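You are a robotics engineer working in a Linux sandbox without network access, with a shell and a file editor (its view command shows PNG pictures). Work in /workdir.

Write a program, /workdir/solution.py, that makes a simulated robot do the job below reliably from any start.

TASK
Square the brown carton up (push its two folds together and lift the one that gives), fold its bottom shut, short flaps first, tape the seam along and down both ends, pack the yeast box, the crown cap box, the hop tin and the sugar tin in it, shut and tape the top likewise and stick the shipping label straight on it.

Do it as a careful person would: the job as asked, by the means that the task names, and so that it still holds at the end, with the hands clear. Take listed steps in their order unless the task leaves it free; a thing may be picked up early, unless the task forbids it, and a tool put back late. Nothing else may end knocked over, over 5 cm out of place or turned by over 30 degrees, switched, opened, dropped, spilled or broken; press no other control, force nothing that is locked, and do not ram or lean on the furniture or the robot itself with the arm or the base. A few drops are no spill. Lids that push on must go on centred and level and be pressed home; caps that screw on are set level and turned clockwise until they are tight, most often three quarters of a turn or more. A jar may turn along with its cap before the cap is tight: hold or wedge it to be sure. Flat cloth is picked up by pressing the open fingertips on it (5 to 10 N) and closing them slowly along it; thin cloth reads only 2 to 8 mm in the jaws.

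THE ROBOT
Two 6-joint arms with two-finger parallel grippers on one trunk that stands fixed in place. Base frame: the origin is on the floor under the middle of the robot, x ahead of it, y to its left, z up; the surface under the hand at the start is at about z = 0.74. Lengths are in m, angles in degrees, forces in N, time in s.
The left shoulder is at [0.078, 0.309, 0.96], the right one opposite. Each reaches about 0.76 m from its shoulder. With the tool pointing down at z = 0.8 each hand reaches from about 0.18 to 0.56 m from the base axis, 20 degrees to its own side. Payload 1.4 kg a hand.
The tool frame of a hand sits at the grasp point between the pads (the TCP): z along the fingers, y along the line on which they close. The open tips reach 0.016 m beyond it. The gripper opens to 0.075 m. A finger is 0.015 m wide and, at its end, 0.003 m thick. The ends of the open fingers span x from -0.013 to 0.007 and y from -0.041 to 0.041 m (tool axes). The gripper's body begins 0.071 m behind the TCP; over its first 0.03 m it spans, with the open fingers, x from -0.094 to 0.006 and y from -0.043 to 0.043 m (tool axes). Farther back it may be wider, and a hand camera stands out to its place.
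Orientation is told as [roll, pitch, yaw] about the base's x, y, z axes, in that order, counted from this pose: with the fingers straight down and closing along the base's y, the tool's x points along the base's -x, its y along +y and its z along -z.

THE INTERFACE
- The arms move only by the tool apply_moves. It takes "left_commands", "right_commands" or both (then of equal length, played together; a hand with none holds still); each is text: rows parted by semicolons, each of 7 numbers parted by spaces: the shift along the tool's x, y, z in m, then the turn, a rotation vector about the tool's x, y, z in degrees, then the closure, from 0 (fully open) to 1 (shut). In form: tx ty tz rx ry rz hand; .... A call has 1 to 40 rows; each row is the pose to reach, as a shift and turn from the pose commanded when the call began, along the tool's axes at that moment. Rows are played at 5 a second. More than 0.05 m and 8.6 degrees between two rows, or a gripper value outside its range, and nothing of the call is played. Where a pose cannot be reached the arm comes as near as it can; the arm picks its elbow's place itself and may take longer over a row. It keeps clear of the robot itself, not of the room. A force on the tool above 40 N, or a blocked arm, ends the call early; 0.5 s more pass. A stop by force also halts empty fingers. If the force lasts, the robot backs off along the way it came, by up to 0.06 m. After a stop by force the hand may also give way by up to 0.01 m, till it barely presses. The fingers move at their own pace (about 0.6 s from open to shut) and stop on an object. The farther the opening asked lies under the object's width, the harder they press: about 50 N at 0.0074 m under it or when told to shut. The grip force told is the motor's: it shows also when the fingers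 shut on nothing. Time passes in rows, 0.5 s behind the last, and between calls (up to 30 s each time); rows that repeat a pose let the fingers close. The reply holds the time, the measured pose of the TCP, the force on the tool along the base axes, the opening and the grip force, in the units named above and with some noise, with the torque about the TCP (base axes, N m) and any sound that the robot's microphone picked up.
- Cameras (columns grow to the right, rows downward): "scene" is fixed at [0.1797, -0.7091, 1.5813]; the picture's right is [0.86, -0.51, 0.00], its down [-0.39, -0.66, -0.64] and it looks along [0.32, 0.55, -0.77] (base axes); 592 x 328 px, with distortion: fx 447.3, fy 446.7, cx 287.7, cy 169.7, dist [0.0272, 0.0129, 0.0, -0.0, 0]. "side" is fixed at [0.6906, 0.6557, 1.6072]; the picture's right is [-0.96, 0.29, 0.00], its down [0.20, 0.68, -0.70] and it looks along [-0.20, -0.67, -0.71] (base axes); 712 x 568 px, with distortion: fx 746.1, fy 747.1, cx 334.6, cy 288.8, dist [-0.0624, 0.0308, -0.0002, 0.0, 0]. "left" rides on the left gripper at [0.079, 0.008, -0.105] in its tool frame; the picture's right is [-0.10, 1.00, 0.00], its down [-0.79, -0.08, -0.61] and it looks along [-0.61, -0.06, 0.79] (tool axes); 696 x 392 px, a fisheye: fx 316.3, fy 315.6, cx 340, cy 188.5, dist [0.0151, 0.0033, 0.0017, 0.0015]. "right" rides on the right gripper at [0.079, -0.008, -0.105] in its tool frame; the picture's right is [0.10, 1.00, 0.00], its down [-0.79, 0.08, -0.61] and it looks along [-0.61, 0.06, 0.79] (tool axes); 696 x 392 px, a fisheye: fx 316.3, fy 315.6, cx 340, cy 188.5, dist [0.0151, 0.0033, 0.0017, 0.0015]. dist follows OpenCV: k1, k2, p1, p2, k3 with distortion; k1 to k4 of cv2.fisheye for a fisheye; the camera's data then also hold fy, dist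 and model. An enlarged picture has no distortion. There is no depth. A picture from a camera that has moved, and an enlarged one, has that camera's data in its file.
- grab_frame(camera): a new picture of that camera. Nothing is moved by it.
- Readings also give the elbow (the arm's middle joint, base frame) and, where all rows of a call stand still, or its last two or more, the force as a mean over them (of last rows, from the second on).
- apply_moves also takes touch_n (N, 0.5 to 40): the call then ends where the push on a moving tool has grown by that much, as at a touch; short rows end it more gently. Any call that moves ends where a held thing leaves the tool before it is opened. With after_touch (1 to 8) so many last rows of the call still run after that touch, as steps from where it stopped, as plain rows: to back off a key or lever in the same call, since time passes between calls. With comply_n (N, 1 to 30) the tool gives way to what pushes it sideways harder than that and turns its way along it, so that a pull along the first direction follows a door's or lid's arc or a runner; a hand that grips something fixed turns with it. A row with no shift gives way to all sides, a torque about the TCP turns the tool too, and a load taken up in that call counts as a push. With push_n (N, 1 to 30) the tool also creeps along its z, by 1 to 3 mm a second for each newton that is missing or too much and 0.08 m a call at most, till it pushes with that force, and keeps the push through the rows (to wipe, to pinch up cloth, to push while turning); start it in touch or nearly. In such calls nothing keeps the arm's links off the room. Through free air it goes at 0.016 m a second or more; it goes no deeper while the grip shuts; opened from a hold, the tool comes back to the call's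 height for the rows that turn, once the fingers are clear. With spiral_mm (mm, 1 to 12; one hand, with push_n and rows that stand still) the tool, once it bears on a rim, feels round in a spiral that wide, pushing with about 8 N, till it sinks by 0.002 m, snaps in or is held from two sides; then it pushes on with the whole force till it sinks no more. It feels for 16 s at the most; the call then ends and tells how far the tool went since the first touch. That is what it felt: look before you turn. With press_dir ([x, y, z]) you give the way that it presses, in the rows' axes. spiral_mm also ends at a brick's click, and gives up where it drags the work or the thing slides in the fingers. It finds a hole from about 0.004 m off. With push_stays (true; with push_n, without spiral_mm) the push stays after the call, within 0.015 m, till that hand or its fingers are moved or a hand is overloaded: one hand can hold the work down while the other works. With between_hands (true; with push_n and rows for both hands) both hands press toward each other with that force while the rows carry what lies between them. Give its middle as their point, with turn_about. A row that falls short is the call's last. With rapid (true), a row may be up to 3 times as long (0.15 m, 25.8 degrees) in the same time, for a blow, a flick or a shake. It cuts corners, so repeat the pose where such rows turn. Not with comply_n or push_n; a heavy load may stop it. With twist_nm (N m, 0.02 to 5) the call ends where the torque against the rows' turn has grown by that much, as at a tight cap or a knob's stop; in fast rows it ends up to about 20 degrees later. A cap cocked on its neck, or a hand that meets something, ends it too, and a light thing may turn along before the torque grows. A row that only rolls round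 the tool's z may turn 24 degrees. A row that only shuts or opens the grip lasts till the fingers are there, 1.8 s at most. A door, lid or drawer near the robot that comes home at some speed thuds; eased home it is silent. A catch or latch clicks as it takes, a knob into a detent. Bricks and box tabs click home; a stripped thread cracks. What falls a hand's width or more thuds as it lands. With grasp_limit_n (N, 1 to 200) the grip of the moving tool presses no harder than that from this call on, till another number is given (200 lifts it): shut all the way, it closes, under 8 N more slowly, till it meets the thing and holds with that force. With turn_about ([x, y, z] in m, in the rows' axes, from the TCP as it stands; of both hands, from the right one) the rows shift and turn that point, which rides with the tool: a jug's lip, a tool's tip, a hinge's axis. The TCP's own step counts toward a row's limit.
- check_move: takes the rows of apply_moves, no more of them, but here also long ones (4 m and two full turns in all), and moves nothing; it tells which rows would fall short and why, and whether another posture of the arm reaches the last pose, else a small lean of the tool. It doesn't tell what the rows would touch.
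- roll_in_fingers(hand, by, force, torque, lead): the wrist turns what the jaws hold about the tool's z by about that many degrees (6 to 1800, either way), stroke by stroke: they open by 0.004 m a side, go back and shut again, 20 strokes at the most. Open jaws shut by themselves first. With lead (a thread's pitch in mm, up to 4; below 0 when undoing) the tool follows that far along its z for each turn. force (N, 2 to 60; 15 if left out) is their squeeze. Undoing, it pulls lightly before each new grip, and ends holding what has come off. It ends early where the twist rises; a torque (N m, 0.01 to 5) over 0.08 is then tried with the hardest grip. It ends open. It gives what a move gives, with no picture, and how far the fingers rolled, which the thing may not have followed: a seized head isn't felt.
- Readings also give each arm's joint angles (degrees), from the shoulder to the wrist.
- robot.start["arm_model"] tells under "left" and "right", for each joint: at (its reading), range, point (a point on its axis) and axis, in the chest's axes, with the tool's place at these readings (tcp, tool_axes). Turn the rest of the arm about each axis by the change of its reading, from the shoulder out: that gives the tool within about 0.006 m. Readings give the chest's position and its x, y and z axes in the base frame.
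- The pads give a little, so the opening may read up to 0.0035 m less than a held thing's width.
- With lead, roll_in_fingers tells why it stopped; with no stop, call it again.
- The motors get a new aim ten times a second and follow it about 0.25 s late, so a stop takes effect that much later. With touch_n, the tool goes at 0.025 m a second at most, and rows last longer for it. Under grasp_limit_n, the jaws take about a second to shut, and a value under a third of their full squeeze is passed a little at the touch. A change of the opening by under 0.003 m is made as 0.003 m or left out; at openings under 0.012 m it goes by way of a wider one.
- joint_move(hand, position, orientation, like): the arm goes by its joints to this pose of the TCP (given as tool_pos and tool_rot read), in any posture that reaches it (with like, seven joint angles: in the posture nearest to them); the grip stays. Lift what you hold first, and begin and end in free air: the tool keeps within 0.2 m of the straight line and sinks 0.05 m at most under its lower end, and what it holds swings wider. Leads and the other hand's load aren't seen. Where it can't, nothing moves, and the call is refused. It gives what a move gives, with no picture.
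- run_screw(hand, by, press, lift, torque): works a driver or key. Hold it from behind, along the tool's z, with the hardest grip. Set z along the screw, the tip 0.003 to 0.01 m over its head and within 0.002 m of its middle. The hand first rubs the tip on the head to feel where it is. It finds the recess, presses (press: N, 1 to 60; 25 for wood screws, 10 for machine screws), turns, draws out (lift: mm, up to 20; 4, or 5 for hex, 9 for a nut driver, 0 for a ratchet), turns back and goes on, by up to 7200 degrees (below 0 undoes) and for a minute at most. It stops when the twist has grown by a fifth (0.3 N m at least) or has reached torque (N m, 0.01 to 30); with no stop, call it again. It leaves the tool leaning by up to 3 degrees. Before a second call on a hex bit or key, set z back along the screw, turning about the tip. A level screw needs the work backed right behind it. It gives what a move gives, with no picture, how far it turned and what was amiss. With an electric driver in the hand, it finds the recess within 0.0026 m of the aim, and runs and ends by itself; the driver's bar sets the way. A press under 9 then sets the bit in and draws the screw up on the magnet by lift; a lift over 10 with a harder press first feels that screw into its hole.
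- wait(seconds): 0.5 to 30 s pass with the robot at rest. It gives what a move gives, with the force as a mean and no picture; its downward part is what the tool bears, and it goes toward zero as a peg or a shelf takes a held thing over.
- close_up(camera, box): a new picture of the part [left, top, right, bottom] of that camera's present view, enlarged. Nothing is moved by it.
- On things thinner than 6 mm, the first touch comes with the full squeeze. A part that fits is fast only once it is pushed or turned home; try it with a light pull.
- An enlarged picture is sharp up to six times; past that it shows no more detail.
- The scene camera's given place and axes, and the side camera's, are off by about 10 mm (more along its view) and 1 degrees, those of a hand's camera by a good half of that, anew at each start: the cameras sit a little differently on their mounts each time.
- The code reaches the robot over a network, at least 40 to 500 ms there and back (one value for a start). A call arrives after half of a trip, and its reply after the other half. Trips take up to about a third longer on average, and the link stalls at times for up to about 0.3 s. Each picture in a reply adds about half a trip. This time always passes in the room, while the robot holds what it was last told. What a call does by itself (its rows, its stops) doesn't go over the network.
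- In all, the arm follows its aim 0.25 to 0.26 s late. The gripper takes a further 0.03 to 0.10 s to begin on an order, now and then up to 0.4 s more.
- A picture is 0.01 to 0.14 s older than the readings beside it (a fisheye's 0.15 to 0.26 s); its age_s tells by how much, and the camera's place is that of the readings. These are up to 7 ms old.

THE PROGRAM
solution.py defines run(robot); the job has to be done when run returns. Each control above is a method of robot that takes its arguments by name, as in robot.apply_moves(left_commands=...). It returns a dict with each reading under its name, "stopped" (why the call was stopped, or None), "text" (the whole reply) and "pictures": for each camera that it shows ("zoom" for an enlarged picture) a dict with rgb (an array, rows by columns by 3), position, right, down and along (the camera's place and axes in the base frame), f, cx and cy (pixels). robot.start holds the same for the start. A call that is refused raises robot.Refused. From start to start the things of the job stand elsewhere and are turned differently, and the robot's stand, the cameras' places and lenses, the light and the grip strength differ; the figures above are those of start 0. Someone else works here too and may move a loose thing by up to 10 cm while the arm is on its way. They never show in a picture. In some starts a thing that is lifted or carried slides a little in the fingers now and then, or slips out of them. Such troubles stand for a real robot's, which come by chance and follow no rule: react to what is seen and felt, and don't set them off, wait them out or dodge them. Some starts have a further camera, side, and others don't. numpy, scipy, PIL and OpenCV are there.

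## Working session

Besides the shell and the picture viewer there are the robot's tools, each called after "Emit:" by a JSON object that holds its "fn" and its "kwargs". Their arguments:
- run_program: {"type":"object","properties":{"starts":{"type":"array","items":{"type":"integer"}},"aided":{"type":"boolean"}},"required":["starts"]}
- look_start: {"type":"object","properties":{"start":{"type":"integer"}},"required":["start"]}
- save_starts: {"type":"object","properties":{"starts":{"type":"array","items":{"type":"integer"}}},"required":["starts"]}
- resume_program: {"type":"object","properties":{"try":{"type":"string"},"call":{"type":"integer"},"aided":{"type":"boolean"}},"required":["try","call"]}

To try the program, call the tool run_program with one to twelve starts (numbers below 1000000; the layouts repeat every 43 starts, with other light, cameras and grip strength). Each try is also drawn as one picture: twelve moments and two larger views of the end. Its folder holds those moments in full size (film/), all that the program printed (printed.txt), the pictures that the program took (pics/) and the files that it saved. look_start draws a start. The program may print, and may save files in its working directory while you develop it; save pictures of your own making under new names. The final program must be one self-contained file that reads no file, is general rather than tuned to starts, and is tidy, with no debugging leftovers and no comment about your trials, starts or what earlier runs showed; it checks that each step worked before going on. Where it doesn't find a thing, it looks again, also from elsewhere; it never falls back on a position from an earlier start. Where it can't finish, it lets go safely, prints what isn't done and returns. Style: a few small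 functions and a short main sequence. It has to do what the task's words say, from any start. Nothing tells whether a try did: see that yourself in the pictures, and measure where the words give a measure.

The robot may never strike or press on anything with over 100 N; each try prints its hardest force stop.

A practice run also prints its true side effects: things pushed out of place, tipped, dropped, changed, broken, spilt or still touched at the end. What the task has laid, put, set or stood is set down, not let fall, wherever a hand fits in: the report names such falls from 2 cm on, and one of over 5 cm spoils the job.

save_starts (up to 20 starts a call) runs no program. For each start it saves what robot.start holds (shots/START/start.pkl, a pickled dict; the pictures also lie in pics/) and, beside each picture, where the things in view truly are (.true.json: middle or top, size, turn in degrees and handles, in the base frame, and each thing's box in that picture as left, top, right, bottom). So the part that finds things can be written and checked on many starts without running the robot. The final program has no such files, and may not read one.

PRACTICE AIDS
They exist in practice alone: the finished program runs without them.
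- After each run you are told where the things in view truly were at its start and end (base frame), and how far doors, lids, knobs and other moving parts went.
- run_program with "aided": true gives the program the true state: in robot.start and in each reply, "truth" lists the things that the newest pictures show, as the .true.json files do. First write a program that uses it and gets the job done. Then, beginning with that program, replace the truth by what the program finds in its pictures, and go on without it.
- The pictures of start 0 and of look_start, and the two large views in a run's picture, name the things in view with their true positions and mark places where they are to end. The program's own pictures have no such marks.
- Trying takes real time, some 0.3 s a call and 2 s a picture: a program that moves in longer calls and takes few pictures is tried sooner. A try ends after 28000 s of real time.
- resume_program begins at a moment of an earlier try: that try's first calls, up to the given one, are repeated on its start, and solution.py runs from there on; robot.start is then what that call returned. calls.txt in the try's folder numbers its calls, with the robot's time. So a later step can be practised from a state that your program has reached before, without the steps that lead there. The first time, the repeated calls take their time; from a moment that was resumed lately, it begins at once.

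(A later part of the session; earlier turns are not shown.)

```bash
cd /workdir; cat src/a_core.py src/b_vision.py
```

```text
"""Square up a carton, tape its bottom, pack it, tape its top and label it, with two arms."""
import re
from collections import namedtuple
import cv2
import numpy as np
from scipy import ndimage
from scipy.optimize import lsq_linear
from scipy.spatial.transform import Rotation

class Trouble(Exception):
    """A step did not come out as it should."""
def need(condition,what):
    if not condition: raise Trouble(what)

'## Poses'
TABLE=.74
DEG=np.pi/180
DOWN=np.diag((-1.,1.,-1.,1.))
def shift(x=0.,y=0.,z=0.):
    M=np.eye(4);M[:3,3]=x,y,z;return M
def turn(vector):
    """The turn by a rotation vector (radians)."""
    M=np.eye(4);M[:3,:3]=cv2.Rodrigues(np.asarray(vector,float))[0];return M
def rx(degrees): return turn((degrees*DEG,0,0))
def ry(degrees): return turn((0,degrees*DEG,0))
def rz(degrees): return turn((0,0,degrees*DEG))
def rotvec(M): return Rotation.from_matrix(M[:3,:3]).as_rotvec()
def axes(x,y,z):
    M=np.eye(4);M[:3,:3]=np.array((x,y,z),float).T;return M
def inv(M): return np.linalg.inv(M)
def nudge(d): return shift(*d[:3])@turn(d[3:6])
def move(M,points): return np.asarray(points,float)@M[:3,:3].T+M[:3,3]
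def unit(v): return np.asarray(v,float)/np.linalg.norm(v,axis=-1,keepdims=True)
def cos(degrees): return np.cos(np.multiply(degrees,DEG))
def sin(degrees): return np.sin(np.multiply(degrees,DEG))
def wrap(degrees,period=360): return (degrees+period/2)%period-period/2
def spot(x,y,heading=0.):
    """A frame on the table."""
    return shift(x,y,TABLE)@rz(heading)
def heading(M): return np.arctan2(M[1,0],M[0,0])/DEG
def placed(point,M):
    """The axes of M, at another point."""
    return shift(*(point-M[:3,3]))@M
def raised(M,z): return shift(z=z)@M
def between(A,B,t): return placed(A[:3,3]+t*(B[:3,3]-A[:3,3]),A@turn(t*rotvec(inv(A)@B)))
def apart(A,B): return np.array((np.linalg.norm(A[:3,3]-B[:3,3]),np.linalg.norm(rotvec(inv(A)@B))/DEG))
def tip(point,M,at=(0,0,.016)):
    """The tool pose with the axes of M that has its point `at` (the fingertips) on `point`."""
    return placed(point-M[:3,:3]@at,M)
def leaning(lean_x,lean_y,yaw=0):
    """Tool axes for a hand that stands off its tips by these angles along x and y; the jaws close along y, turned by yaw."""
    z=-unit((np.tan(lean_x*DEG),np.tan(lean_y*DEG),1));x=unit(np.cross(rz(yaw)[:3,1],z))
    return axes(x,np.cross(z,x),z)

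'## The arms'
LIMITS=DEG*np.array(((-148,173),(-88,118),(2,175),(-88,88),(2,178),(-118,118)))
UPPER,FORE,CRANK,WRIST,HAND=.264,.2523,.2404,.074,np.array((.044,0,.1664))
SERVO=1/np.array((80,80,80,12,12,12))
FLEX=DEG*np.array((.07,.07,.07,.35,.35,.35))
'# What the readings miss: six joint offsets, the place and turn of the camera on its mount, and of the arm on its stand.'
ERROR_MEAN=np.r_[DEG*np.array((0,.3,.1,0,0,0)),np.zeros(6),0,0,-.002,0,-1.1*DEG,0]
ERROR_SPREAD=np.r_[DEG*np.array((.2,.4,.4,2.5,2,4.5)),.003,.005,.009,[.6*DEG]*3,.011,.007,.003,[.35*DEG]*3]
def shoulder(side): return np.array((.06,.3*side,.96))
def chain(side,q):
    """The tool's pose at the joint angles q, and a point and an axis for each joint."""
    base=turn((0,0,-side*q[0]));out,across,up=base[:3,:3].T;points=[shoulder(side),shoulder(side)+.02*out]
    for length,a in((UPPER,q[1]),(FORE,q[1]+q[2]-CRANK),(WRIST,q[1:4].sum())): points.append(points[-1]+length*(np.sin(a)*out+np.cos(a)*up))
    M=base@turn((0,q[1:4].sum()-np.pi,0))@DOWN@turn((side*(np.pi/2-q[4]),0,0));fifth=-side*M[:3,0];M=M@turn((0,0,-side*q[5]))
    return placed(points[4]+M[:3,:3]@HAND,M),np.array(points+points[4:]),np.array((-side*up,across,across,across,fifth,-side*M[:3,2]))
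def solve(side,M):
    """The joint angles for a tool pose, whatever the joints' limits."""
    x,y,z=M[:3,:3].T;w=M[:3,3]-M[:3,:3]@HAND-shoulder(side);bearing=np.arctan2(w[1],w[0]);c,s=np.cos(bearing),np.sin(bearing)
    pitch=np.arctan2(-z[2],z[0]*c+z[1]*s);r=np.hypot(w[0],w[1])-.02-WRIST*np.cos(pitch);h=w[2]+WRIST*np.sin(pitch)
    bend=np.arccos(np.clip((r*r+h*h-UPPER**2-FORE**2)/(2*UPPER*FORE),-1,1))
    second=np.arctan2(r,h)-np.arctan2(FORE*np.sin(bend),UPPER+FORE*np.cos(bend));x0=-np.array((np.sin(pitch)*c,np.sin(pitch)*s,np.cos(pitch)))
    return np.array((-side*bearing,second,bend+CRANK,wrap(pitch-second-bend-CRANK+np.pi/2,2*np.pi),np.arccos(np.clip(side*(z[0]*s-z[1]*c),-1,1)),side*np.arctan2(x0@y,x0@x)))
def sag(side,q):
    """How far the joints give under the arm's own weight."""
    M,P,A=chain(side,q);masses=np.array(((P[1]+P[2])/2,(P[2]+P[3])/2,P[4]+.22*M[:3,2]))
    weight=np.array(((0,0,0),(12,12,5),(0,12,5),(0,0,5),(0,0,5),(0,0,5)));lever=weight@masses-weight.sum(1)[:,None]*P
    return FLEX*(lever[:,0]*A[:,1]-lever[:,1]*A[:,0])
class Arm:
    """One arm. Its poses are true ones; `order` turns them into poses as the robot reads them."""
    def __init__(self,name,side,start):
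        self.name,self.side,self.closure=name,side,0.
        self.read(start);self.sent=self.reading;self.mount=inv(self.reading)@stated_pose(start['pictures'][name]);self.correct(ERROR_MEAN)
    def read(self,reply):
        turned=Rotation.from_euler('xyz',reply[self.name+'_tool_rot'],degrees=True)
        self.reading=shift(*reply[self.name+'_tool_pos'])@turn(turned.as_rotvec())@DOWN
        self.q=DEG*np.delete(reply[self.name+'_joint angles'],2);self.gap=reply[self.name+'_finger_gap']
    def correct(self,errors):
        self.errors=errors;self.base=shift(*shoulder(self.side))@nudge(errors[12:])@shift(*-shoulder(self.side))
    def true(self,q): return self.base@chain(self.side,q+self.errors[:6]+sag(self.side,q))[0]
    def camera(self,q): return self.true(q)@self.mount@nudge(self.errors[6:12])
    @property
    def pose(self): return self.true(self.q)
    @property
    def aim(self): return self.true(solve(self.side,self.sent))
    def ease(self,*poses,wrist=12):
        """By how many degrees the tightest joint stays within its range at these poses; the wrist should stay that far from its end."""
        q=np.array([solve(self.side,inv(self.base)@M) for M in poses])-self.errors[:6]
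        low=np.maximum(LIMITS[:,0],DEG*np.array((-90,-90,25,-90,wrist,-120)))
        return min((q-low).min(),(np.minimum(LIMITS[:,1],168*DEG)-q).min())/DEG
    def joints(self,M):
        """The motors' angles for the pose M; at a joint's limit the hand keeps its place and turns a little."""
        M=inv(self.base)@M;q=solve(self.side,M);slack=self.errors[:6]+sag(self.side,q);q=q-slack
        low,high=LIMITS[:,0]+DEG*np.array((2,2,18,2,2,2)),LIMITS[:,1]-2*DEG
        for _ in range(12):
            q=np.clip(q,low,high);now,P,A=chain(self.side,q+slack);miss=np.r_[M[:3,3]-now[:3,3],.04*rotvec(M@inv(now))]
            if miss@miss<1e-8: break
            step=lsq_linear(np.c_[np.cross(A,now[:3,3]-P),.04*A].T,miss,(np.maximum(low-q,-.2),np.minimum(high-q,.2)),'bvls').x;q=q+step
            if abs(step).max()<.002: break
        return np.clip(q,low,high)
    def order(self,M): return chain(self.side,self.joints(M))[0]
    def loaded(self,M,force,at=None,*more):
        """The pose to aim at so that the soft arm stands at M while it exerts forces at points (the fingertips if none is given)."""
        q=self.joints(M);_,P,A=chain(self.side,q);loads=[(force,move(M,(0,0,.012)) if at is None else at),*more]
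        return self.true(q+(SERVO+FLEX)*sum(np.cross(A,point-P)@np.asarray(f,float) for f,point in loads))
    def line(self,A,B):
        """Poses (as read) along the straight way from A to B; wide turns go the way that the joints allow."""
        if apart(A,B)[1]<50: return [A,B]
        a,b=solve(self.side,A),solve(self.side,B)
        return [A,*(placed(between(A,B,t)[:3,3],chain(self.side,a+t*(b-a))[0]) for t in np.arange(1,8)/8),B]
def along(line,t):
    i=min(int(t*(len(line)-1)),len(line)-2);return between(line[i],line[i+1],t*(len(line)-1)-i)
class Body:
    """The robot's two arms and its cameras."""
    def __init__(self,robot):
        self.robot=robot;self.arms=self.left,self.right=Arm('left',1,robot.start),Arm('right',-1,robot.start)
        self.scene=stated_pose(robot.start['pictures']['scene']);self.heard=[]
    def grip(self,arm,limit=200):
        """Shut a hand; gives the width of what it holds."""
        self.go({arm:(None,1)},hold=2 if limit==200 else 5,grasp_limit_n=limit);return arm.gap
    def note(self,reply):
        for arm in self.arms: arm.read(reply)
        self.heard+=re.findall(r'\w+',' '.join(re.findall(r'heard: (.*)',reply['text'])))
        return reply
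    def wait(self,seconds): self.note(self.robot.wait(seconds=seconds))
    def play(self,tracks,**options):
        """Send rows of (pose as read, closure) for one arm or both; a stop that was not asked for is trouble."""
        for arm,rows in tracks.items():
            steps=[(inv(arm.sent)@M,closure) for M,closure in rows]
            options[arm.name+'_commands']=';'.join(' '.join('%.5f'%v for v in(*D[:3,3],*rotvec(D)/DEG,c)) for D,c in steps)
        reply=self.note(self.robot.apply_moves(**options));row=re.search(r'stopped in row (\d+)',reply['text'])
        for arm,rows in tracks.items(): arm.sent,arm.closure=rows[int(row.group(1))-1 if row else -1]
        for arm in self.arms:
            if reply['stopped'] or arm.name+' hand out of reach' in reply['text']: arm.sent=arm.reading
        need(not reply['stopped'] or 'touch_n' in options,reply['stopped'])
    def jump(self,arm,M):
        """Move through free air by the joints, which also puts the arm's aim right after a stop."""
        M=arm.order(M);turned=Rotation.from_rotvec(rotvec(M@DOWN)).as_euler('xyz',degrees=True)
        self.note(self.robot.joint_move(hand=arm.name,position=M[:3,3].tolist(),orientation=turned.tolist()));arm.sent=M
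    def go(self,ways,speed=.22,spin=40,hold=0,**options):
        """Move arms through waypoints, in step. A waypoint is a pose or (pose, closure); None stands for no change."""
        ways={arm:way if isinstance(way,list) else [way] for arm,way in ways.items()};tracks={arm:[(arm.sent,arm.closure)] for arm in ways}
        for i in range(max(map(len,ways.values()))):
            legs={}
            for arm,way in ways.items():
                point=way[min(i,len(way)-1)];M,closure=point if isinstance(point,tuple) else (point,None);A,was=tracks[arm][-1]
                legs[arm]=arm.line(A,A if M is None else arm.order(M)),was if closure is None else closure
            seconds=max((apart(A,B)*(len(line)-1)/(speed,spin)).max() for line,_ in legs.values() for A,B in zip(line,line[1:]))
            count=max(1,int(np.ceil(5*seconds-.01)))
            for arm,(line,closure) in legs.items(): tracks[arm]+=[(along(line,(k+1)/count),closure) for k in range(count)]
        tracks={arm:rows[1:]+rows[-1:]*hold for arm,rows in tracks.items()}
        for first in range(0,max(map(len,tracks.values())),40): self.play({arm:rows[first:first+40] for arm,rows in tracks.items()},**options)
    def look(self,*cameras):
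        """New pictures from the named cameras (all, if none is named), placed where they truly are."""
        views=[]
        for name in cameras or('left','right','scene'):
            picture=self.robot.grab_frame(camera=name)['pictures'][name];arm={'left':self.left,'right':self.right}.get(name)
            q=arm and solve(arm.side,stated_pose(picture)@inv(arm.mount));views.append(View(picture,arm.camera(q) if arm else self.scene,arm,q))
        return views
'## Seeing'
def stated_pose(picture):
    u,_,v=np.linalg.svd(np.c_[picture['right'],picture['down'],picture['along']])
    return shift(*picture['position'])@axes(*(u@v).T)
def above(values,limit,soft=.02):
    """A soft test: 0 well under the limit, 1 well over it."""
    return np.clip((values-limit)/(2*soft)+.5,0,1)
class View:
    """A picture with its camera."""
    def __init__(self,picture,pose,arm=None,q=None):
        self.pose,self.arm,self.q=pose,arm,q;self.inks={}
        self.focal=np.array((picture['f'],picture.get('fy',picture['f'])));self.middle=np.array((picture['cx'],picture['cy']))
        self.lens,self.fisheye=picture.get('dist',(0,0)),picture.get('model')=='fisheye'
        red,green,blue=cv2.split(cv2.GaussianBlur(picture['rgb'].astype(np.float32),(0,0),.7));total=red+green+blue+20
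        warm=(red-blue)/total;table=(warm<-.06)&(total>150)
        cast,exposure=np.median(np.append(warm[table],-.16))+.16,np.median(np.append(total[table],320))/.42
        self.tones=warm-np.float32(np.clip(cast,-.04,.04)),(green-(red+blue)/2)/total,total/np.float32(np.clip(exposure,550,1000))
    def project(self,points,pose=None):
        x,y,z=np.moveaxis(move(inv(self.pose if pose is None else pose),points),-1,0);k=self.lens
        if self.fisheye:
            r=np.hypot(x,y)+1e-12;t=np.arctan2(r,z);scale=t*np.polyval((*k[3::-1],1),t*t)/r
        else:
            z=np.maximum(z,1e-3);scale=np.polyval((k[1],k[0],1),np.minimum((x*x+y*y)/z**2,2))/z
        return np.stack((scale*x,scale*y),-1)*self.focal+self.middle
    def ink(self,colour):
        """How much each pixel looks like that material, from 0 to 1."""
        if colour not in self.inks: self.inks[colour]=np.float32(COLOURS[colour](*self.tones))
        return self.inks[colour]
    def pick(self,colour,pixels):
        u,v=np.float32(np.moveaxis(np.atleast_2d(pixels.reshape(len(pixels),-1,2)),-1,0))
        return cv2.remap(self.ink(colour),u,v,cv2.INTER_LINEAR).reshape(pixels.shape[:-1])
    def see(self,colour,points): return self.pick(colour,self.project(points))
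def white(warm,green,light): return above(.085,abs(warm-.02))*above(.05,abs(green))*above(light,.42,.08)
'# Materials by warmth, greenness and lightness.'
COLOURS={
    'warmth':lambda w,g,l:w,
    'table':lambda w,g,l:above(-.055,w,.035)*above(w,-.245)*above(.04,g),
    'card':lambda w,g,l:above(w,.075,.035)*above(g,-.045,.015)*above(.035,g,.01),
    'tape':lambda w,g,l:above(w,.245)*above(g,-.05,.015)*above(.03,g,.01),
    'red':lambda w,g,l:above(w,.1)*above(-.065,g),
    'green':lambda w,g,l:above(g,.06),
    'yellow':lambda w,g,l:above(w,.22)*above(g,.02,.01),
    'blue':lambda w,g,l:above(-.245,w),
    'paper':lambda w,g,l:white(w,g,l)*above(l,.6,.1),
    'grey':lambda w,g,l:above(.55,l,.1)*above(.08,abs(w))*above(.05,abs(g)),
    'gun':lambda w,g,l:above(w,.1,.04)*above(.03,g),
    'room':lambda w,g,l:above(l,.16,.03)*np.maximum(above(.045,abs(w))*above(.04,abs(g)),above(w,0)*above(-.05,g,.01)),
    'thing':lambda w,g,l:np.maximum.reduce((white(w,g,l),above(-.245,w),above(g,.06),above(w,.1)))}
def blocks(*parts):
    """A shape made of blocks, each given as (pose, half sizes)."""
    return np.array([pose for pose,_ in parts]),np.array([half for _,half in parts])
def drum(pose,radius,half_height): return [(pose@rz(a),(radius*.98,radius*.26,half_height)) for a in range(0,180,30)]
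def on_shape(shape,which,where):
    poses,half=shape;return np.einsum('nij,nj->ni',poses[which,:3,:3],where*half[which])+poses[which,:3,3]
def depth(eye,points,shape):
    """For the ray from the eye through each point: where it meets the shape, as a share of the way to the point (inf: nowhere)."""
    poses,half=shape;start=np.einsum('mi,mij->mj',eye-poses[:,:3,3],poses[:,:3,:3]);way=np.einsum('ni,mij->nmj',points-eye,poses[:,:3,:3])+1e-12
    a,b=(-half-start)/way,(half-start)/way;enter=np.minimum(a,b).max(2)
    return np.where((enter<np.maximum(a,b).min(2))&(enter>0),enter,np.inf).min(1)
def outline(eye,shape,step=.006):
    """Points on the shape's outline as seen from the eye: their block, their place on it (in half sizes) and the way outward."""
    which,where,outward=[],[],[]
    for k,(pose,half) in enumerate(zip(*shape)):
        e=move(inv(pose),eye)
        for a,i,j in np.ndindex(3,2,2):
            corner=np.roll((0.,2*i-1,2*j-1),a);count=int(2*half[a]/step)
            if count and(corner*e>half).sum()==1:
                normal=unit(np.cross(np.eye(3)[a],corner*half-e));which+=[k]*count
                where+=list(corner+np.outer((np.arange(count)+.5)*2/count-1,np.eye(3)[a]))
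                outward+=[pose[:3,:3]@normal*np.sign(normal@(corner*half))]*count
    which,where=np.array(which),np.array(where);points=on_shape(shape,which,where)
    outward=np.array(outward)*np.linalg.norm(points-eye,axis=1)[:,None]
    free=np.all([np.isinf(depth(eye,points+angle*outward,shape)) for angle in(3e-4,.006,.012)],0)
    return which[free],where[free],outward[free]
class Edges:
    """Where a view shows a shape's outline: the steps from the `inner` material to an `outer` one within `reach` pixels."""
    def __init__(self,view,shape,inner,outer,reach):
        which,where,outward=outline(view.pose[:3,3],shape);points=on_shape(shape,which,where);pixels=view.project(points)
        normal=unit(view.project(points+1e-3*outward)-pixels);t=np.arange(-reach-4,reach+4.1,.5);rays=pixels[:,None]+t[:,None]*normal[:,None]
        inside,outside=view.pick(inner,rays),sum(view.pick(colour,rays) for colour in outer)
        before,after=(ndimage.uniform_filter1d(ink,5,axis=1) for ink in(inside,outside));strength=np.minimum(before[:,2:-14],after[:,14:-2])
        best=(strength-.15*abs(t[8:-8])/reach).argmax(1);rows=np.arange(len(best));found=strength[rows,best]>.6
        window=(inside-outside)[rows[:,None],best[:,None]+np.arange(17)];offset=t[best+8]+.25*window.sum(1)
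        self.doubts=np.sum(~found&((after[:,len(t)//2-6]>.6)&(after[:,len(t)//2+6]>.6)|(before[:,len(t)//2+6]>.6)))
        self.view,self.which,self.where,self.normal=view,which[found],where[found],normal[found];self.pixels=(pixels+offset[:,None]*normal)[found]
        self.slack=2+.0012*view.focal[0]/np.linalg.norm(points[found]-view.pose[:3,3],axis=1)
    def misses(self,shape,pose=None):
        return((self.view.project(on_shape(shape,self.which,self.where),pose)-self.pixels)*self.normal).sum(1)
def adjust(misses,x,mean,spread,scale,rounds=3):
    """Robust least squares for the values x, with a prior on each; gives them and how uncertain they are."""
    for _ in range(rounds):
        miss=misses(x);slope=np.array([misses(x+1e-4*step)-miss for step in np.diag(spread)]).T/1e-4
        weight=1/(1+(miss/scale)**2)/(2*scale)**2;cover=np.linalg.inv(slope.T*weight@slope+np.eye(len(x)))
        x=x-spread*(cover@(slope.T@(weight*miss)+(x-mean)/spread))
    return x,spread*np.sqrt(np.diag(cover))
def fit(views,model,guess,spread,inner,outer=('table',),reaches=(24,12,6,3)):
    """Fit the values of a model to its outline in the views: the values, how uncertain each is, and the share of the outline that agrees."""
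    x=mean=np.array(guess,float)
    for reach in reaches:
        shape=model(x);edges=[Edges(view,shape,inner,outer,reach) for view in views]
        def misses(x):
            shape=model(x);return np.concatenate([e.misses(shape) for e in edges])
        x,unsure=adjust(misses,x,mean,np.array(spread,float),reach/3)
    close=abs(misses(x))<np.concatenate([e.slack for e in edges])
    return x,unsure,close.sum()/(len(close)+sum(e.doubts for e in edges)+8)
def grid(xs,ys,headings):
    return np.array(np.meshgrid(xs,ys,headings,indexing='ij')).reshape(3,-1).T
def spread_over(places,points):
    """Points given in a thing's frame on the table, for each of its places (x, y, heading)."""
    (x,y,a),(u,v,z)=places.T[:,:,None],np.asarray(points,float).T
    return np.stack(np.broadcast_arrays(x+u*cos(a)-v*sin(a),y+u*sin(a)+v*cos(a),z+TABLE),-1)
def likeness(views,places,marks):
    """How well each place (x, y, heading) suits a thing. A mark is (material, points in the thing's frame that show it)."""
    scores=[]
    for part in np.array_split(places,len(places)//4000+1):
        points=[spread_over(part,points) for _,points in marks]
        scores.append(np.mean([np.prod([view.see(mark[0],p).mean(1) for mark,p in zip(marks,points)],0)**.5 for view in views],0))
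    return np.concatenate(scores)
def likeliest(views,places,marks,count=6):
    """A few distinct places that suit a thing best."""
    scores=likeness(views,places,marks);found=[]
    while len(found)<count and scores.max()>0:
        found.append(places[scores.argmax()]);scores[np.all(abs(places-found[-1])<(.025,.025,25),1)]=0
    return found
def ring(half_x,half_y,z,count=4):
    """Points round a rectangle."""
    t=np.arange(count)*2/count-1
    return [(k*half_x*u,k*half_y*v,z) for k in(1,-1) for u,v in(*zip(t,[-1]*count),*zip([1]*count,t))]
Table=namedtuple('Table','near far left')
def table_edges(views):
    """The near and the far x of the free table top ahead of the robot, and the y of its left edge."""
    xs,ys=np.arange(.12,.9,.005),np.arange(-.2,.7,.005);points=spread_over(grid(xs,ys,0),[(0,0,0)]).reshape(len(xs),len(ys),3)
    blue,other=(np.sum([view.see(colour,points) for view in views],0) for colour in('table','room'))
    deep=xs[np.sum(blue[:,(ys>0)&(ys<.25)],1)>np.sum(other[:,(ys>0)&(ys<.25)],1)];band=(xs>deep[0]+.03)&(xs<deep[0]+.3)
    beyond=(blue[band].sum(0)<other[band].sum(0))&(ys>.3)
    return Table(deep[0],deep[-1],min(ys[beyond],default=ys[-1]))

'## The things'
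class Thing:
    """Something on the table. Its values are x, y, heading and whatever else its shape depends on."""
    inner,outer,reaches,spread,period='thing',('table',),(12,6,3),(.01,.01,12),360
    values=None
    @property
    def frame(self): return spot(*self.values[:3])
    def find(self,views,table=None):
        """Measure it in the views; if it is not where it was, search near by or the whole table. Tells how well it was seen, 0 if not."""
        def measure(guess):
            values,unsure,agree=fit(views,self.shape,guess,self.spread,self.inner,self.outer,self.reaches)
            agree*=unsure[:2].max()<.004 and unsure[2]<3
            return agree*likeness(views,values[None,:3],self.marks())[0],agree,values
        known=self.values is not None;found=[measure(self.values)] if known else []
        if not known or found[0][1]<.7 or found[0][0]<.03:
            near=np.arange(-.14,.141,.01);places=self.zone(table) if table else self.values[:3]+grid(near,near,self.turns)
            found+=[measure(np.r_[place,self.rest()]) for place in likeliest(views,places,self.marks())]
        score,agree,values=max(found,key=lambda f:f[0],default=(0,0,None))
        if agree<.35 or score<.015: return 0
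        self.values=values;return agree
    def rest(self): return ()
class Good(Thing):
    """A box or, if its sides are equal, a tin."""
    def __init__(self,name,colour,half):
        self.name,self.colour,self.half,self.tin=name,colour,half,half[0]==half[1]
        self.turns=[0] if self.tin else np.arange(-80,90,20);self.spread=(.01,.01,.01 if self.tin else 15);self.period=180
    def zone(self,table): return grid(np.arange(table.near+.01,table.far,.012),np.arange(-.3,table.left,.012),self.turns)
    def shape(self,values):
        middle=spot(*values)@shift(z=self.half[2])
        return blocks(*drum(middle,*self.half[1:])) if self.tin else blocks((middle,self.half))
    def marks(self):
        x,y,z=self.half;k=.7 if self.tin else .85
        return(self.colour,ring(k*x,k*y,z,2)+ring(k*x,k*y,2*z,2)),('thing',[(u*x,0,2*z) for u in(-.6,-.3,0,.3,.6)]),('table',ring(x+.015,y+.015,0,2))
class Gun(Thing):
    """The tape gun, lying on its side. Its origin is the middle of the roller, z the roller's axis; the handle lies along -x."""
    name,inner,reaches,spread,turns='tape gun','gun',(14,7,3),(.02,.02,10),np.arange(-30,31,10)
    LYING,WEIGHT,MIDDLE=shift(z=.029),4.,(-.11,.04,0)
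    grip=None
    def zone(self,table): return grid(np.arange(table.near+.05,table.far,.015),np.arange(-.75,-.2,.015),np.arange(-40,110,10))
    def held(self,frame): return blocks((frame@shift(-.2315,.029),(.0625,.011,.015)),*drum(frame@shift(-.104,.056),.053,.024))
    def shape(self,values): return self.held(spot(*values)@self.LYING)
    def marks(self):
        roll=[(-.104+.044*cos(a),.056+.044*sin(a),.053) for a in range(0,360,45)]
        return('red',[(u,.029,.044) for u in np.linspace(-.28,-.18,6)]),('tape',roll),('red',[(-.104,.056,.055)])
class Label(Thing):
    """The label on its feeder; x points away from its free end."""
    name,inner,outer,turns='label','paper',('grey','table'),np.arange(-30,31,10)
    HEIGHT=.075
    def zone(self,table): return grid(np.arange(table.near+.1,table.far+.1,.012),np.arange(-.6,-.1,.012),np.arange(-50,51,10))
    def shape(self,values): return blocks((spot(*values)@shift(z=self.HEIGHT),(.057,.038,.0002)))
    def feeder(self): return blocks((self.frame@shift(.027,0,self.HEIGHT/2),(.06,.06,self.HEIGHT/2)))
    def marks(self):
        rim=[(u,v,self.HEIGHT) for u in(-.015,.02,.055) for v in(-.048,.048)]+[(.07,v,self.HEIGHT) for v in(-.03,0,.03)]
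        return('paper',ring(.048,.03,self.HEIGHT,3)),('grey',rim),*[('table',ring(.12,.1,0,3))]*2
FLAP,SHORT_HINGE,LONG_HINGE=.0855,.0468,.0507
'# How the carton rests: the pose of its middle (x along the long walls, z toward the flaps being worked on) over its place on the table.'
FLAT=shift(z=.007)@axes((0,1,0),(0,0,1),(1,0,0))
BOTTOM_UP,TOP_DOWN,ON_END,UPRIGHT=shift(z=.136),shift(z=.136)@ry(180),shift(z=.124)@ry(-90),shift(z=.053)
class Carton(Thing):
    """Its further values are the angle between its walls and the folds of the flaps being worked on, in the order -y, +x, +y, -x."""
    name,inner,outer,reaches,turns='carton','card',('table','room'),(28,14,7,3),np.arange(-30,31,7.5)
    stance,other_flaps=FLAT,0
    @property
    def spread(self): return(.02,.02,8,*[.01]*5) if self.stance is FLAT else(.02,.02,8,8,12,12,12,12)
    @property
    def height(self): return self.stance[2,3]+LONG_HINGE+.002
    def rest(self): return(2,0,0,0,0) if self.values is None else self.values[3:]
    def zone(self,table=None): return grid(np.arange(.25,.65,.02),np.arange(-.45,.3,.02),np.arange(-45,46,7.5)+(0 if self.values is None else self.values[2]))
    def slant(self,shear):
        """The middle of the long wall on the +y side."""
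        return .085*np.array((-cos(shear),sin(shear),0))
    def shape(self,values):
        frame,shear=spot(*values[:3])@self.stance,values[3];slant=self.slant(shear);parts=[]
        for i,(middle,facing) in enumerate(((-slant,0),((.12,0,0),180-shear),(slant,180),((-.12,0,0),-shear))):
            wall=frame@shift(*middle)@rz(facing)@shift(y=-.002);length,height=((.12,LONG_HINGE),(.085,SHORT_HINGE))[i%2]
            parts.append((wall,(length,.002,height)))
            parts+=[(wall@shift(z=k*height)@rx(-k*fold)@shift(z=k*FLAP/2),(length-.004,.002,FLAP/2)) for k,fold in((1,values[4+i]),(-1,self.other_flaps))]
        return blocks(*parts)
    def marks(self):
        poses,half=shape=self.shape(np.r_[0,0,0,self.rest()]);which=np.repeat(np.arange(12),2)
        card=on_shape(shape,which,np.tile(((.7,0,.6),(-.7,0,-.6)),(12,1)))-(0,0,TABLE)
        return('card',card),('table',ring(*abs(card[:,:2]).max(0)+.055,0))
    def hinge(self,i):
        """The frame on the hinge of flap i: it folds toward y."""
        return self.frame@self.stance@rz(90*i)@shift(0,*((-.087,LONG_HINGE),(-.122,SHORT_HINGE))[i%2])

'## Calibration'
FINGERTIPS=np.array(((.005,-.039,.016),(.005,.039,.016)))
def fingertips(views):
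    """The pixels of the open fingertips: the tops of what stays dark in all these views of a hand's camera."""
    coloured=np.max([np.hypot(w,g)*(l>.1)+(l>.55) for w,g,l in(view.tones for view in views)],0)>.1;found=[]
    for u,v in np.int32(views[0].project(FINGERTIPS,views[0].arm.mount)):
        parts=ndimage.label(ndimage.binary_opening(~coloured[v-50:v+80,u-60:u+60]))[0]
        y,x=np.nonzero(parts==np.bincount(parts[-1])[1:].argmax()+1);top=y<y.min()+4
        found.append((x[top].mean()+u-60,y[top].mean()+v-51.7))
    return np.array(found)
def calibrate(body,views,carton):
    """Find what the readings miss, and where the flat carton lies, from views of it; gives the share of its outline that agrees."""
    stated=stated_pose(body.robot.start['pictures']['scene']);own={arm:[view for view in views if view.arm is arm] for arm in body.arms}
    tips={arm:fingertips(own[arm]) for arm in body.arms};place=likeliest(views,carton.zone(),carton.marks(),1)
    need(place,'the carton was not found')
    x=mean=np.r_[place[0],ERROR_MEAN,ERROR_MEAN,np.zeros(6)];spread=np.r_[.03,.03,8,ERROR_SPREAD,ERROR_SPREAD,.01,.01,.02,[DEG]*3]
    def assume(x):
        body.left.correct(x[3:21]);body.right.correct(x[21:39]);body.scene=stated@nudge(x[39:])
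        for view in views: view.pose=view.arm.camera(view.q) if view.arm else body.scene
        carton.values=np.r_[x[:3],carton.rest()];return carton.shape(carton.values)
    def misses(x):
        shape=assume(x);fingers=[own[arm][0].project(FINGERTIPS,arm.mount@nudge(arm.errors[6:12]))-tips[arm] for arm in body.arms]
        return np.concatenate([e.misses(shape) for e in edges]+[np.ravel(fingers)]*10)
    for reach in(45,30,15,8,4):
        shape=assume(x);edges=[Edges(view,shape,'card',('table',),reach) for view in views]
        x=adjust(misses,x,mean,spread,reach/3)[0]
    shape=assume(x);close=sum(np.sum(abs(e.misses(shape))<2) for e in edges)
    return close/(sum(len(e.which)+e.doubts for e in edges)+10)
```

```bash
cd /workdir; cat src/c_survey.py src/d_goods.py src/e_square.py
```

```text
'## Looking round'
'# Places (x, y, z) and turns (roll, pitch, yaw) of the left hand; the right hand mirrors them.'
SURVEY=((.27,.3,1.,0,-8,0),(.4,.3,.97,0,-10,0),(.36,.16,.89,-10,5,-25),(.33,.27,.89,-30,5,10),(.34,.28,.9,-15,-45,-75),(.31,.4,.9,20,-45,-60),(.27,.21,.9,35,-45,-45),(.27,.15,1.05,10,-15,-75))
WATCH=(.29,.26,1.07,20,-35,-75)
OVERLOOK=((.27,.3,1.02,0,-12,0),(.38,.36,1.,0,-18,15),(.36,.24,1.06,0,-28,-25),WATCH)
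'# Points on the outside of an open hand, in its own frame.'
HAND_POINTS=[(x,k*y,z) for k in(1,-1) for x,y,z in((.007,.041,.016),(-.013,.041,.016),(.007,.047,-.02),(-.05,.047,-.025),(.006,.05,-.07),(-.094,.05,-.065),(.06,.015,-.095),(.1,.02,-.095),(.1,.02,-.13),(-.094,.04,-.17),(.005,.04,-.17))]
def mirrored(arm,x,y,z,roll,pitch,yaw): return shift(x,arm.side*y,z)@rz(arm.side*yaw)@ry(pitch)@rx(arm.side*roll)@DOWN
def distance(points,shape):
    """How far the nearest of the points is from the shape."""
    poses,half=shape;off=abs(np.einsum('nmi,mij->nmj',np.asarray(points)[:,None]-poses[:,:3,3],poses[:,:3,:3]))-half
    return(np.linalg.norm(np.maximum(off,0),axis=2)+np.minimum(off.max(2),0)).min()
def joined(*shapes): return tuple(np.concatenate(part) for part in zip(*shapes))
class Job(Body):
    """The robot, and what it knows of the things on the table."""
    def __init__(self,robot):
        super().__init__(robot);self.carton,self.gun,self.label=Carton(),Gun(),Label();self.table=self.gun_home=None
        self.goods=[Good('yeast box','blue',(.0425,.025,.015)),Good('crown cap box','red',(.04,.026,.02)),Good('hop tin','green',(.027,.027,.02)),Good('sugar tin','yellow',(.025,.025,.019))]
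        self.loose=[self.carton,self.gun,self.label,*self.goods]
    def bench(self,x,y,heading=0):
        """A working place, shifted to suit the table."""
        return spot(x+np.clip(self.table.near-.29,-.03,.045),y+np.clip((self.table.left-.56)/3,-.06,0),heading)
    def clutter(self,*but):
        """The robot's stand, the back of the table and all that lies on it, as one shape."""
        fixed=blocks((shift(self.table.far,0,TABLE)@ry(20)@shift(.1,0,.15),(.1,1,.15)),(shift(0,0,TABLE),(.178,1,.117)))
        return joined(fixed,*[thing.feeder() if thing is self.label else thing.shape(thing.values) for thing in self.loose if thing not in but])
    def stayed(self,thing,*cameras):
        """Look at a thing again, with the named cameras first, and measure it; tells whether it is still about where it was."""
        was=thing.frame;need(thing.find(self.look(*cameras)) or thing.find(self.look()),f'the {thing.name} was not found again')
        return all(apart(was,thing.frame)<(.012,6))
    def hover(self,thing,ways,*cameras):
        """Take the hands to a thing, and follow it if it has been moved in the meantime."""
        for _ in range(4):
            self.go(ways(),hold=1)
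            if self.stayed(thing,*cameras): return
        raise Trouble(f'the {thing.name} does not stay in its place')
    def watch(self,*arms):
        """Stand hands aside, with their cameras on the carton."""
        ways={arm:(mirrored(arm,*WATCH),0) for arm in arms or self.arms}
        if any(apart(arm.aim,M)[0]>.01 for arm,(M,_) in ways.items()): self.go(ways,hold=1)
    def inspect(self):
        """Stand both hands aside and measure the carton."""
        self.watch();self.stayed(self.carton);return self.carton
def look_round(job,postures):
    views=[]
    for posture in postures:
        job.go({arm:(mirrored(arm,*posture),0) for arm in job.arms},hold=1);views+=job.look('left','right')
    return views+job.look('scene')
def find_all(job,views):
    """Find all loose things, each in the views of the hand on its side; gives those that were not seen."""
    far={thing:job.right if thing in job.goods else None if thing is job.carton else job.left for thing in job.loose}
    return [thing for thing in job.loose if not thing.find([view for view in views if not view.arm or view.arm is not far[thing]],job.table)]
def survey(job):
    """Look round with both hands, calibrate on the flat carton and find everything."""
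    views=look_round(job,SURVEY);need(calibrate(job,views,job.carton)>.8,'the carton was not seen clearly')
    job.table=table_edges([view for view in views if view.arm])
    missing=find_all(job,views) and find_all(job,views+look_round(job,OVERLOOK))
    need(not missing,'not found: '+', '.join(thing.name for thing in missing));job.gun_home=job.gun.frame
'## The goods'
'# Where each good goes in the carton: across the seam, and up. The tins stand on the boxes, clear of the short flaps.'
SLOTS={'yeast box':(.033,.007),'crown cap box':(-.033,.007),'hop tin':(.033,.037),'sugar tin':(-.033,.047)}
UPRIGHT_GRIP=[(0,0)]
ANY_GRIP=[(pitch,roll) for pitch in(0,-15,15,-30,30,-45) for roll in(0,-10,10,-20,20)]
def over(arm,M,z=.88):
    """The way to a pose, up over the things on the table and down again."""
    now=arm.aim;return [raised(now,max(0,z-now[2,3])),raised(M,max(0,z-M[2,3])),M]
def roominess(arm,clutter,M,lift=.07):
    """How comfortably an open hand can come down to M: over 0 if its joints and the things round it allow that."""
    ease=arm.ease(M,raised(M,lift))-1;points=move(M,HAND_POINTS)
    return ease/1000 if ease<0 else min(ease/1000,.012,distance(points,clutter)-.001,3*(points[:,2].min()-TABLE))
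def grip_on(good,yaw,pitch=0,roll=0):
    """A pose of the hand in the good's frame."""
    return tip((0,0,2*good.half[2]-.021+.04*abs(sin(roll))/2),rz(yaw)@ry(pitch)@rx(roll)@DOWN,(-.003,0,.016))
def best_grip(job,good,leans):
    """The angles of the most comfortable grip on a good; None if there is none."""
    clutter=job.clutter(good);grips=[(yaw,*lean) for yaw in range(0,360,15 if good.tin else 180) for lean in leans]
    room={grip:roominess(job.left,clutter,good.frame@grip_on(good,*grip)) for grip in grips}
    return max((grip for grip in grips if room[grip]>0),key=lambda grip:room[grip]-(abs(grip[1])+4*abs(grip[2]))/6000,default=None)
def rake(job,good):
    """Draw a good that is out of reach nearer: one finger's pad lies on its top, the other finger hangs before it."""
    arm=job.left;clutter=job.clutter(good);height=2*good.half[2];x,y=np.subtract(good.half[:2],.009)
    def way(degrees): return np.array((cos(degrees),sin(degrees),0))
    rim=move(good.frame,[x*way(a)+(0,0,height) for a in range(0,360,10)] if good.tin else ring(x,y,height,1))
    top=min(rim,key=lambda point:np.linalg.norm(point-shoulder(1)));back=shoulder(1)-top;bearing=np.arctan2(back[1],back[0])/DEG
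    need(np.linalg.norm(back)>.5,f'there is no way to grip the {good.name}');gap=height-.004
    pads=[tip(top,rz(bearing)@ry(lean)@rz(90*k)@DOWN,(-.003,k*gap/2,.016)) for lean in(45,50,55,60) for k in(1,-1)]
    M=max(pads,key=lambda M:min(8,arm.ease(M,raised(M,.03))))
    pull=max((.12*way(bearing+aside) for aside in(0,-25,25,-50,50)),key=lambda d:min(.05,distance([top+t*d-(0,0,height) for t in(.5,1)],clutter)))
    job.go({arm:[(pose,1-gap/.075) for pose in over(arm,raised(M,.03))]},hold=1)
    if not job.stayed(good,'left'): return
    job.go({arm:[M,*[arm.loaded(shift(*t*pull)@M,(0,0,-3)) for t in(0,.5,1)]]},speed=.05);snap('raked',at=top+pull,rad=.12)
    job.go({arm:raised(arm.pose,.08)},hold=1);good.values[:2]+=pull[:2];job.stayed(good,'left')
def take(job,good,leans):
    """Grip a good with the left hand, drawing it nearer first if need be; gives the hand's pose in its frame."""
    arm=job.left
    for _ in range(6):
        angles=best_grip(job,good,leans);log('grip',good.name,angles)
        if angles is None: rake(job,good);continue
        grip=grip_on(good,*angles);job.go({arm:[(M,0) for M in over(arm,good.frame@raised(grip,.07))]},hold=1)
        if not job.stayed(good,'left'): continue
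        job.go({arm:good.frame@grip},speed=.1,hold=1)
        if abs(job.grip(arm,20)-2*good.half[1])<.006: return tip(grip[:3,3],grip_on(good,*angles[:2]),(0,0,0))
        job.go({arm:[(None,0),None,raised(arm.aim,.07)]},grasp_limit_n=200)
    raise Trouble(f'the {good.name} could not be gripped')
def in_store(job,good,place):
    """Whether a good at that place is clear of the work on the carton, and well on the table."""
    x,y,_=move(spot(*place),ring(*good.half[:2],0,1) if not good.tin else ring(.023,.023,0,1)).T
    return job.bench(0,.26)[1,3]<y.min() and y.max()<job.table.left-.012 and x.min()>job.table.near+.005
def store(job,good):
    """Set a good aside, where the left hand can later take it from straight above."""
    arm=job.left;grip=take(job,good,ANY_GRIP);clutter=job.clutter(good)
    def suits(place):
        roomy=in_store(job,good,place) and distance(move(spot(*place),ring(*good.half[:2],.005)),clutter)>.026
        return roomy and min(roominess(arm,clutter,spot(*place)@G) for G in(grip,grip_on(good,0)))>.004
    places=grid(np.arange(max(.28,job.table.near+.035),.6,.015),job.table.left-np.arange(.035,.3,.015),np.arange(0,360,30))
    place=next(filter(suits,sorted(places,key=lambda p:p[0]+1.5*abs(p[1]-.46))),None)
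    need(place is not None,f'there is no room for the {good.name}');M=spot(*place)@grip
    job.go({arm:over(arm,raised(M,.02),TABLE+.085)});job.go({arm:M},speed=.08,hold=1);need(arm.gap>.03,f'the {good.name} slipped')
    job.go({arm:[(None,0),None,raised(M,.07)]},hold=1,grasp_limit_n=200);good.values=place;job.stayed(good,'left')
def clear_bench(job):
    """Set aside the goods that lie in the way or far off; on a narrow table, set all of them close together."""
    job.watch(job.right);narrow=(job.table.left-job.bench(0,.26)[1,3])*(.6-job.table.near)<.06
    for good in sorted(job.goods,key=lambda good:np.linalg.norm(good.values[:2]-shoulder(1)[:2])):
        if narrow or not in_store(job,good,good.values) or best_grip(job,good,UPRIGHT_GRIP) is None: store(job,good)
'## Squaring the carton up'
def clear_of_table(poses,grip,corners,gap):
    """The hand's poses, raised till the corners of what it holds by `grip` clear the table."""
    return [raised(M,max(0,TABLE+gap-move(M@inv(grip),corners)[:,2].min())) for M in poses]
def slide_flat(job):
    """Slide the flat carton to the middle of the bench under two fingertips."""
    carton,goal=job.carton,job.bench(.42,.025)
    def finger(arm):
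        poses=[tip((x,arm.side*y,.013),rx(-arm.side*lean)@ry(-pitch)@DOWN) for y in(.155,.12) for x in(0,-.05) for lean in(10,18) for pitch in(0,15)]
        return max(poses,key=lambda P:min(12,arm.ease(carton.frame@raised(P,.04),carton.frame@P,goal@P)))
    for _ in range(3):
        job.hover(carton,lambda:{arm:[(M,1) for M in over(arm,carton.frame@raised(finger(arm),.05))] for arm in job.arms})
        if all(apart(carton.frame,goal)<(.02,5)): return
        start,fingers=carton.frame,{arm:finger(arm) for arm in job.arms}
        job.go({arm:[start@P,*[arm.loaded(between(start,goal,t)@P,(0,0,-4)) for t in(0,.5,1)]] for arm,P in fingers.items()},speed=.06,spin=20,hold=1)
        job.go({arm:raised(arm.pose,.05) for arm in job.arms});carton.values[:3]=*goal[:2,3],0;job.stayed(carton)
    raise Trouble('the carton did not slide to the middle')
def lift_fold(job):
    """Push the right fold against the left hand, lift it and pinch it; gives the hand's pose in the flat carton's frame."""
    left,right,carton=job.left,job.right,job.carton;stop=tip((-.02,.213,.002),rx(-12)@DOWN@rz(90))
    def tilted(angle): return carton.frame@shift(y=.205)@rx(-angle)@shift(y=-.205)
    def hook(angle,depth): return tip(move(tilted(angle),(-.02,depth-.205,.001)),carton.frame@rx(-25)@rz(60)@ry(-90)@rz(-90)@DOWN,(0,-.02,.016))
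    job.hover(carton,lambda:{left:(carton.frame@shift(0,.005,.05)@stop,0),right:[raised(right.aim,.02),(raised(hook(0,-.025),.06),.5)]})
    job.go({left:left.loaded(carton.frame@stop,(0,0,-1)),right:hook(0,-.018)},speed=.08)
    job.go({right:[raised(hook(0,depth),-.004) for depth in(-.012,.025)]},speed=.04,hold=1)
    job.go({right:[hook(angle,.025+.0006*angle) for angle in range(5,26,5)]},speed=.1,hold=1)
    job.go({right:(right.aim@shift(y=-.014),1)},speed=.03,hold=3,grasp_limit_n=200)
    need(right.gap>.005,'the fold was missed');return inv(tilted(25))@right.aim
def stand_up(job):
    """Stand the flat carton on its top flaps, held by its right fold."""
    left,right,carton=job.left,job.right,job.carton;grip=lift_fold(job);place=job.bench(.367,-.01,90)
    end=shift(*place[:2,3],TABLE+.1355)@ry(90)@shift(z=-.007)@grip
    job.go({left:[shift(0,.02,.08)@left.aim,mirrored(left,*WATCH)]})
    way=clear_of_table([between(right.aim,end,t) for t in np.linspace(0,1,11)],grip,ring(.1355,.205,0,1),.025)
    job.go({right:way+[raised(end,.003)]},speed=.1,spin=30,hold=1)
    job.go({right:(None,.8)},hold=2);need(job.grip(right)>.005,'the carton slipped')
    carton.stance,carton.values=BOTTOM_UP,np.r_[place[:2,3],90,178,0,0,0,0];job.stayed(carton)
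def strip(job,arm,edge):
    """Feel for the long flap, which stands a little proud of the other layer, draw it aside and grip it farther down."""
    frame,k,lift=job.carton.frame,arm.side,-.004
    def at(along,out,up): return shift(*frame[:3,:3]@(k*along,k*out,up+lift))@edge
    for _ in range(14):
        job.go({arm:[(None,.7),at(0,0,0),None,(None,1)]},speed=.08,hold=2)
        if not .001<arm.gap<.006: lift+=.002 if arm.gap>.003 else -.003;continue
        job.go({arm:[at(0,.005,0),(at(0,.011,0),.825)]},speed=.03,hold=1)
        job.go({arm:[at(0,.013,-.02),at(.06,.005,-.04)]},speed=.05,hold=1)
        job.go({arm:(at(.06,0,-.04),1)},hold=2)
        if .001<arm.gap<.006: return
        job.go({arm:[(None,.7),at(.06,0,.01),at(0,0,.01)]},speed=.1);lift-=.003
    raise Trouble('the layers of the carton did not part')
def part_layers(job):
    """Take one long flap of the flat, standing carton in each hand."""
    left,right,frame=job.left,job.right,job.carton.frame
    def edge(arm,along,up,lean): return frame@tip((arm.side*along,arm.side*.004,.2715+up),leaning(arm.side*lean,0,180))
    job.go({left:[(edge(left,.145,.03,25),.3),edge(left,.065,.02,25)]});strip(job,left,edge(left,.065,0,25))
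    job.go({right:[(None,.5),None,edge(right,.185,-.025,45),edge(right,.065,-.006,30)]},speed=.12);strip(job,right,edge(right,.065,0,30))
    job.carton.values[3]=180
def take_walls(job):
    """Take one long flap of the open carton in each hand."""
    carton=job.carton;x,y=carton.slant(carton.values[3])[:2]
    grips={arm:carton.frame@tip(arm.side*np.array((x+.04,y+.002,0))+(0,0,.24),leaning(arm.side*27,0,180)) for arm in job.arms}
    job.go({arm:[(raised(M,.05),.3),M] for arm,M in grips.items()},hold=1);job.go({arm:(None,1) for arm in job.arms},hold=2)
    need(all(.001<arm.gap<.006 for arm in job.arms),'a long flap was missed')
def pull_walls(job,shear):
    """With a long flap in each hand, shear the carton that far, let the creases set, and let go at square."""
    carton=job.carton;frame,start=carton.frame,carton.values[3];grips={arm:inv(frame)@arm.aim for arm in job.arms}
    def held(arm,angle):
        return frame@shift(y=-.0001*(start-angle))@rz(.2*max(0,90-angle))@shift(*arm.side*(carton.slant(angle)-carton.slant(start)))@grips[arm]
    job.go({arm:[held(arm,angle) for angle in np.linspace(start,shear,14)[1:]] for arm in job.arms},speed=.12);job.wait(20)
    job.go({arm:[held(arm,angle) for angle in np.linspace(shear,90,5)[1:]] for arm in job.arms},speed=.12,hold=1)
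    job.go({arm:[(None,.5),None,raised(arm.aim@shift(z=-.03),.03)] for arm in job.arms})
    carton.values[:4]=*move(frame,(0,-.0001*(start-90),0))[:2],carton.values[2],90
def square_up(job):
    """Stand the carton bottom up and pull its walls past square, so far that they spring back to square."""
    carton,past=job.carton,45
    if carton.stance is FLAT: slide_flat(job);stand_up(job);part_layers(job)
    else: job.inspect();take_walls(job)
    for _ in range(3):
        pull_walls(job,90-past);off=job.inspect().values[3]-90
        if abs(off)<4: return
        past=past+off if past*off>0 else 40*np.sign(off)
        take_walls(job)
    raise Trouble('the carton is not square')
```

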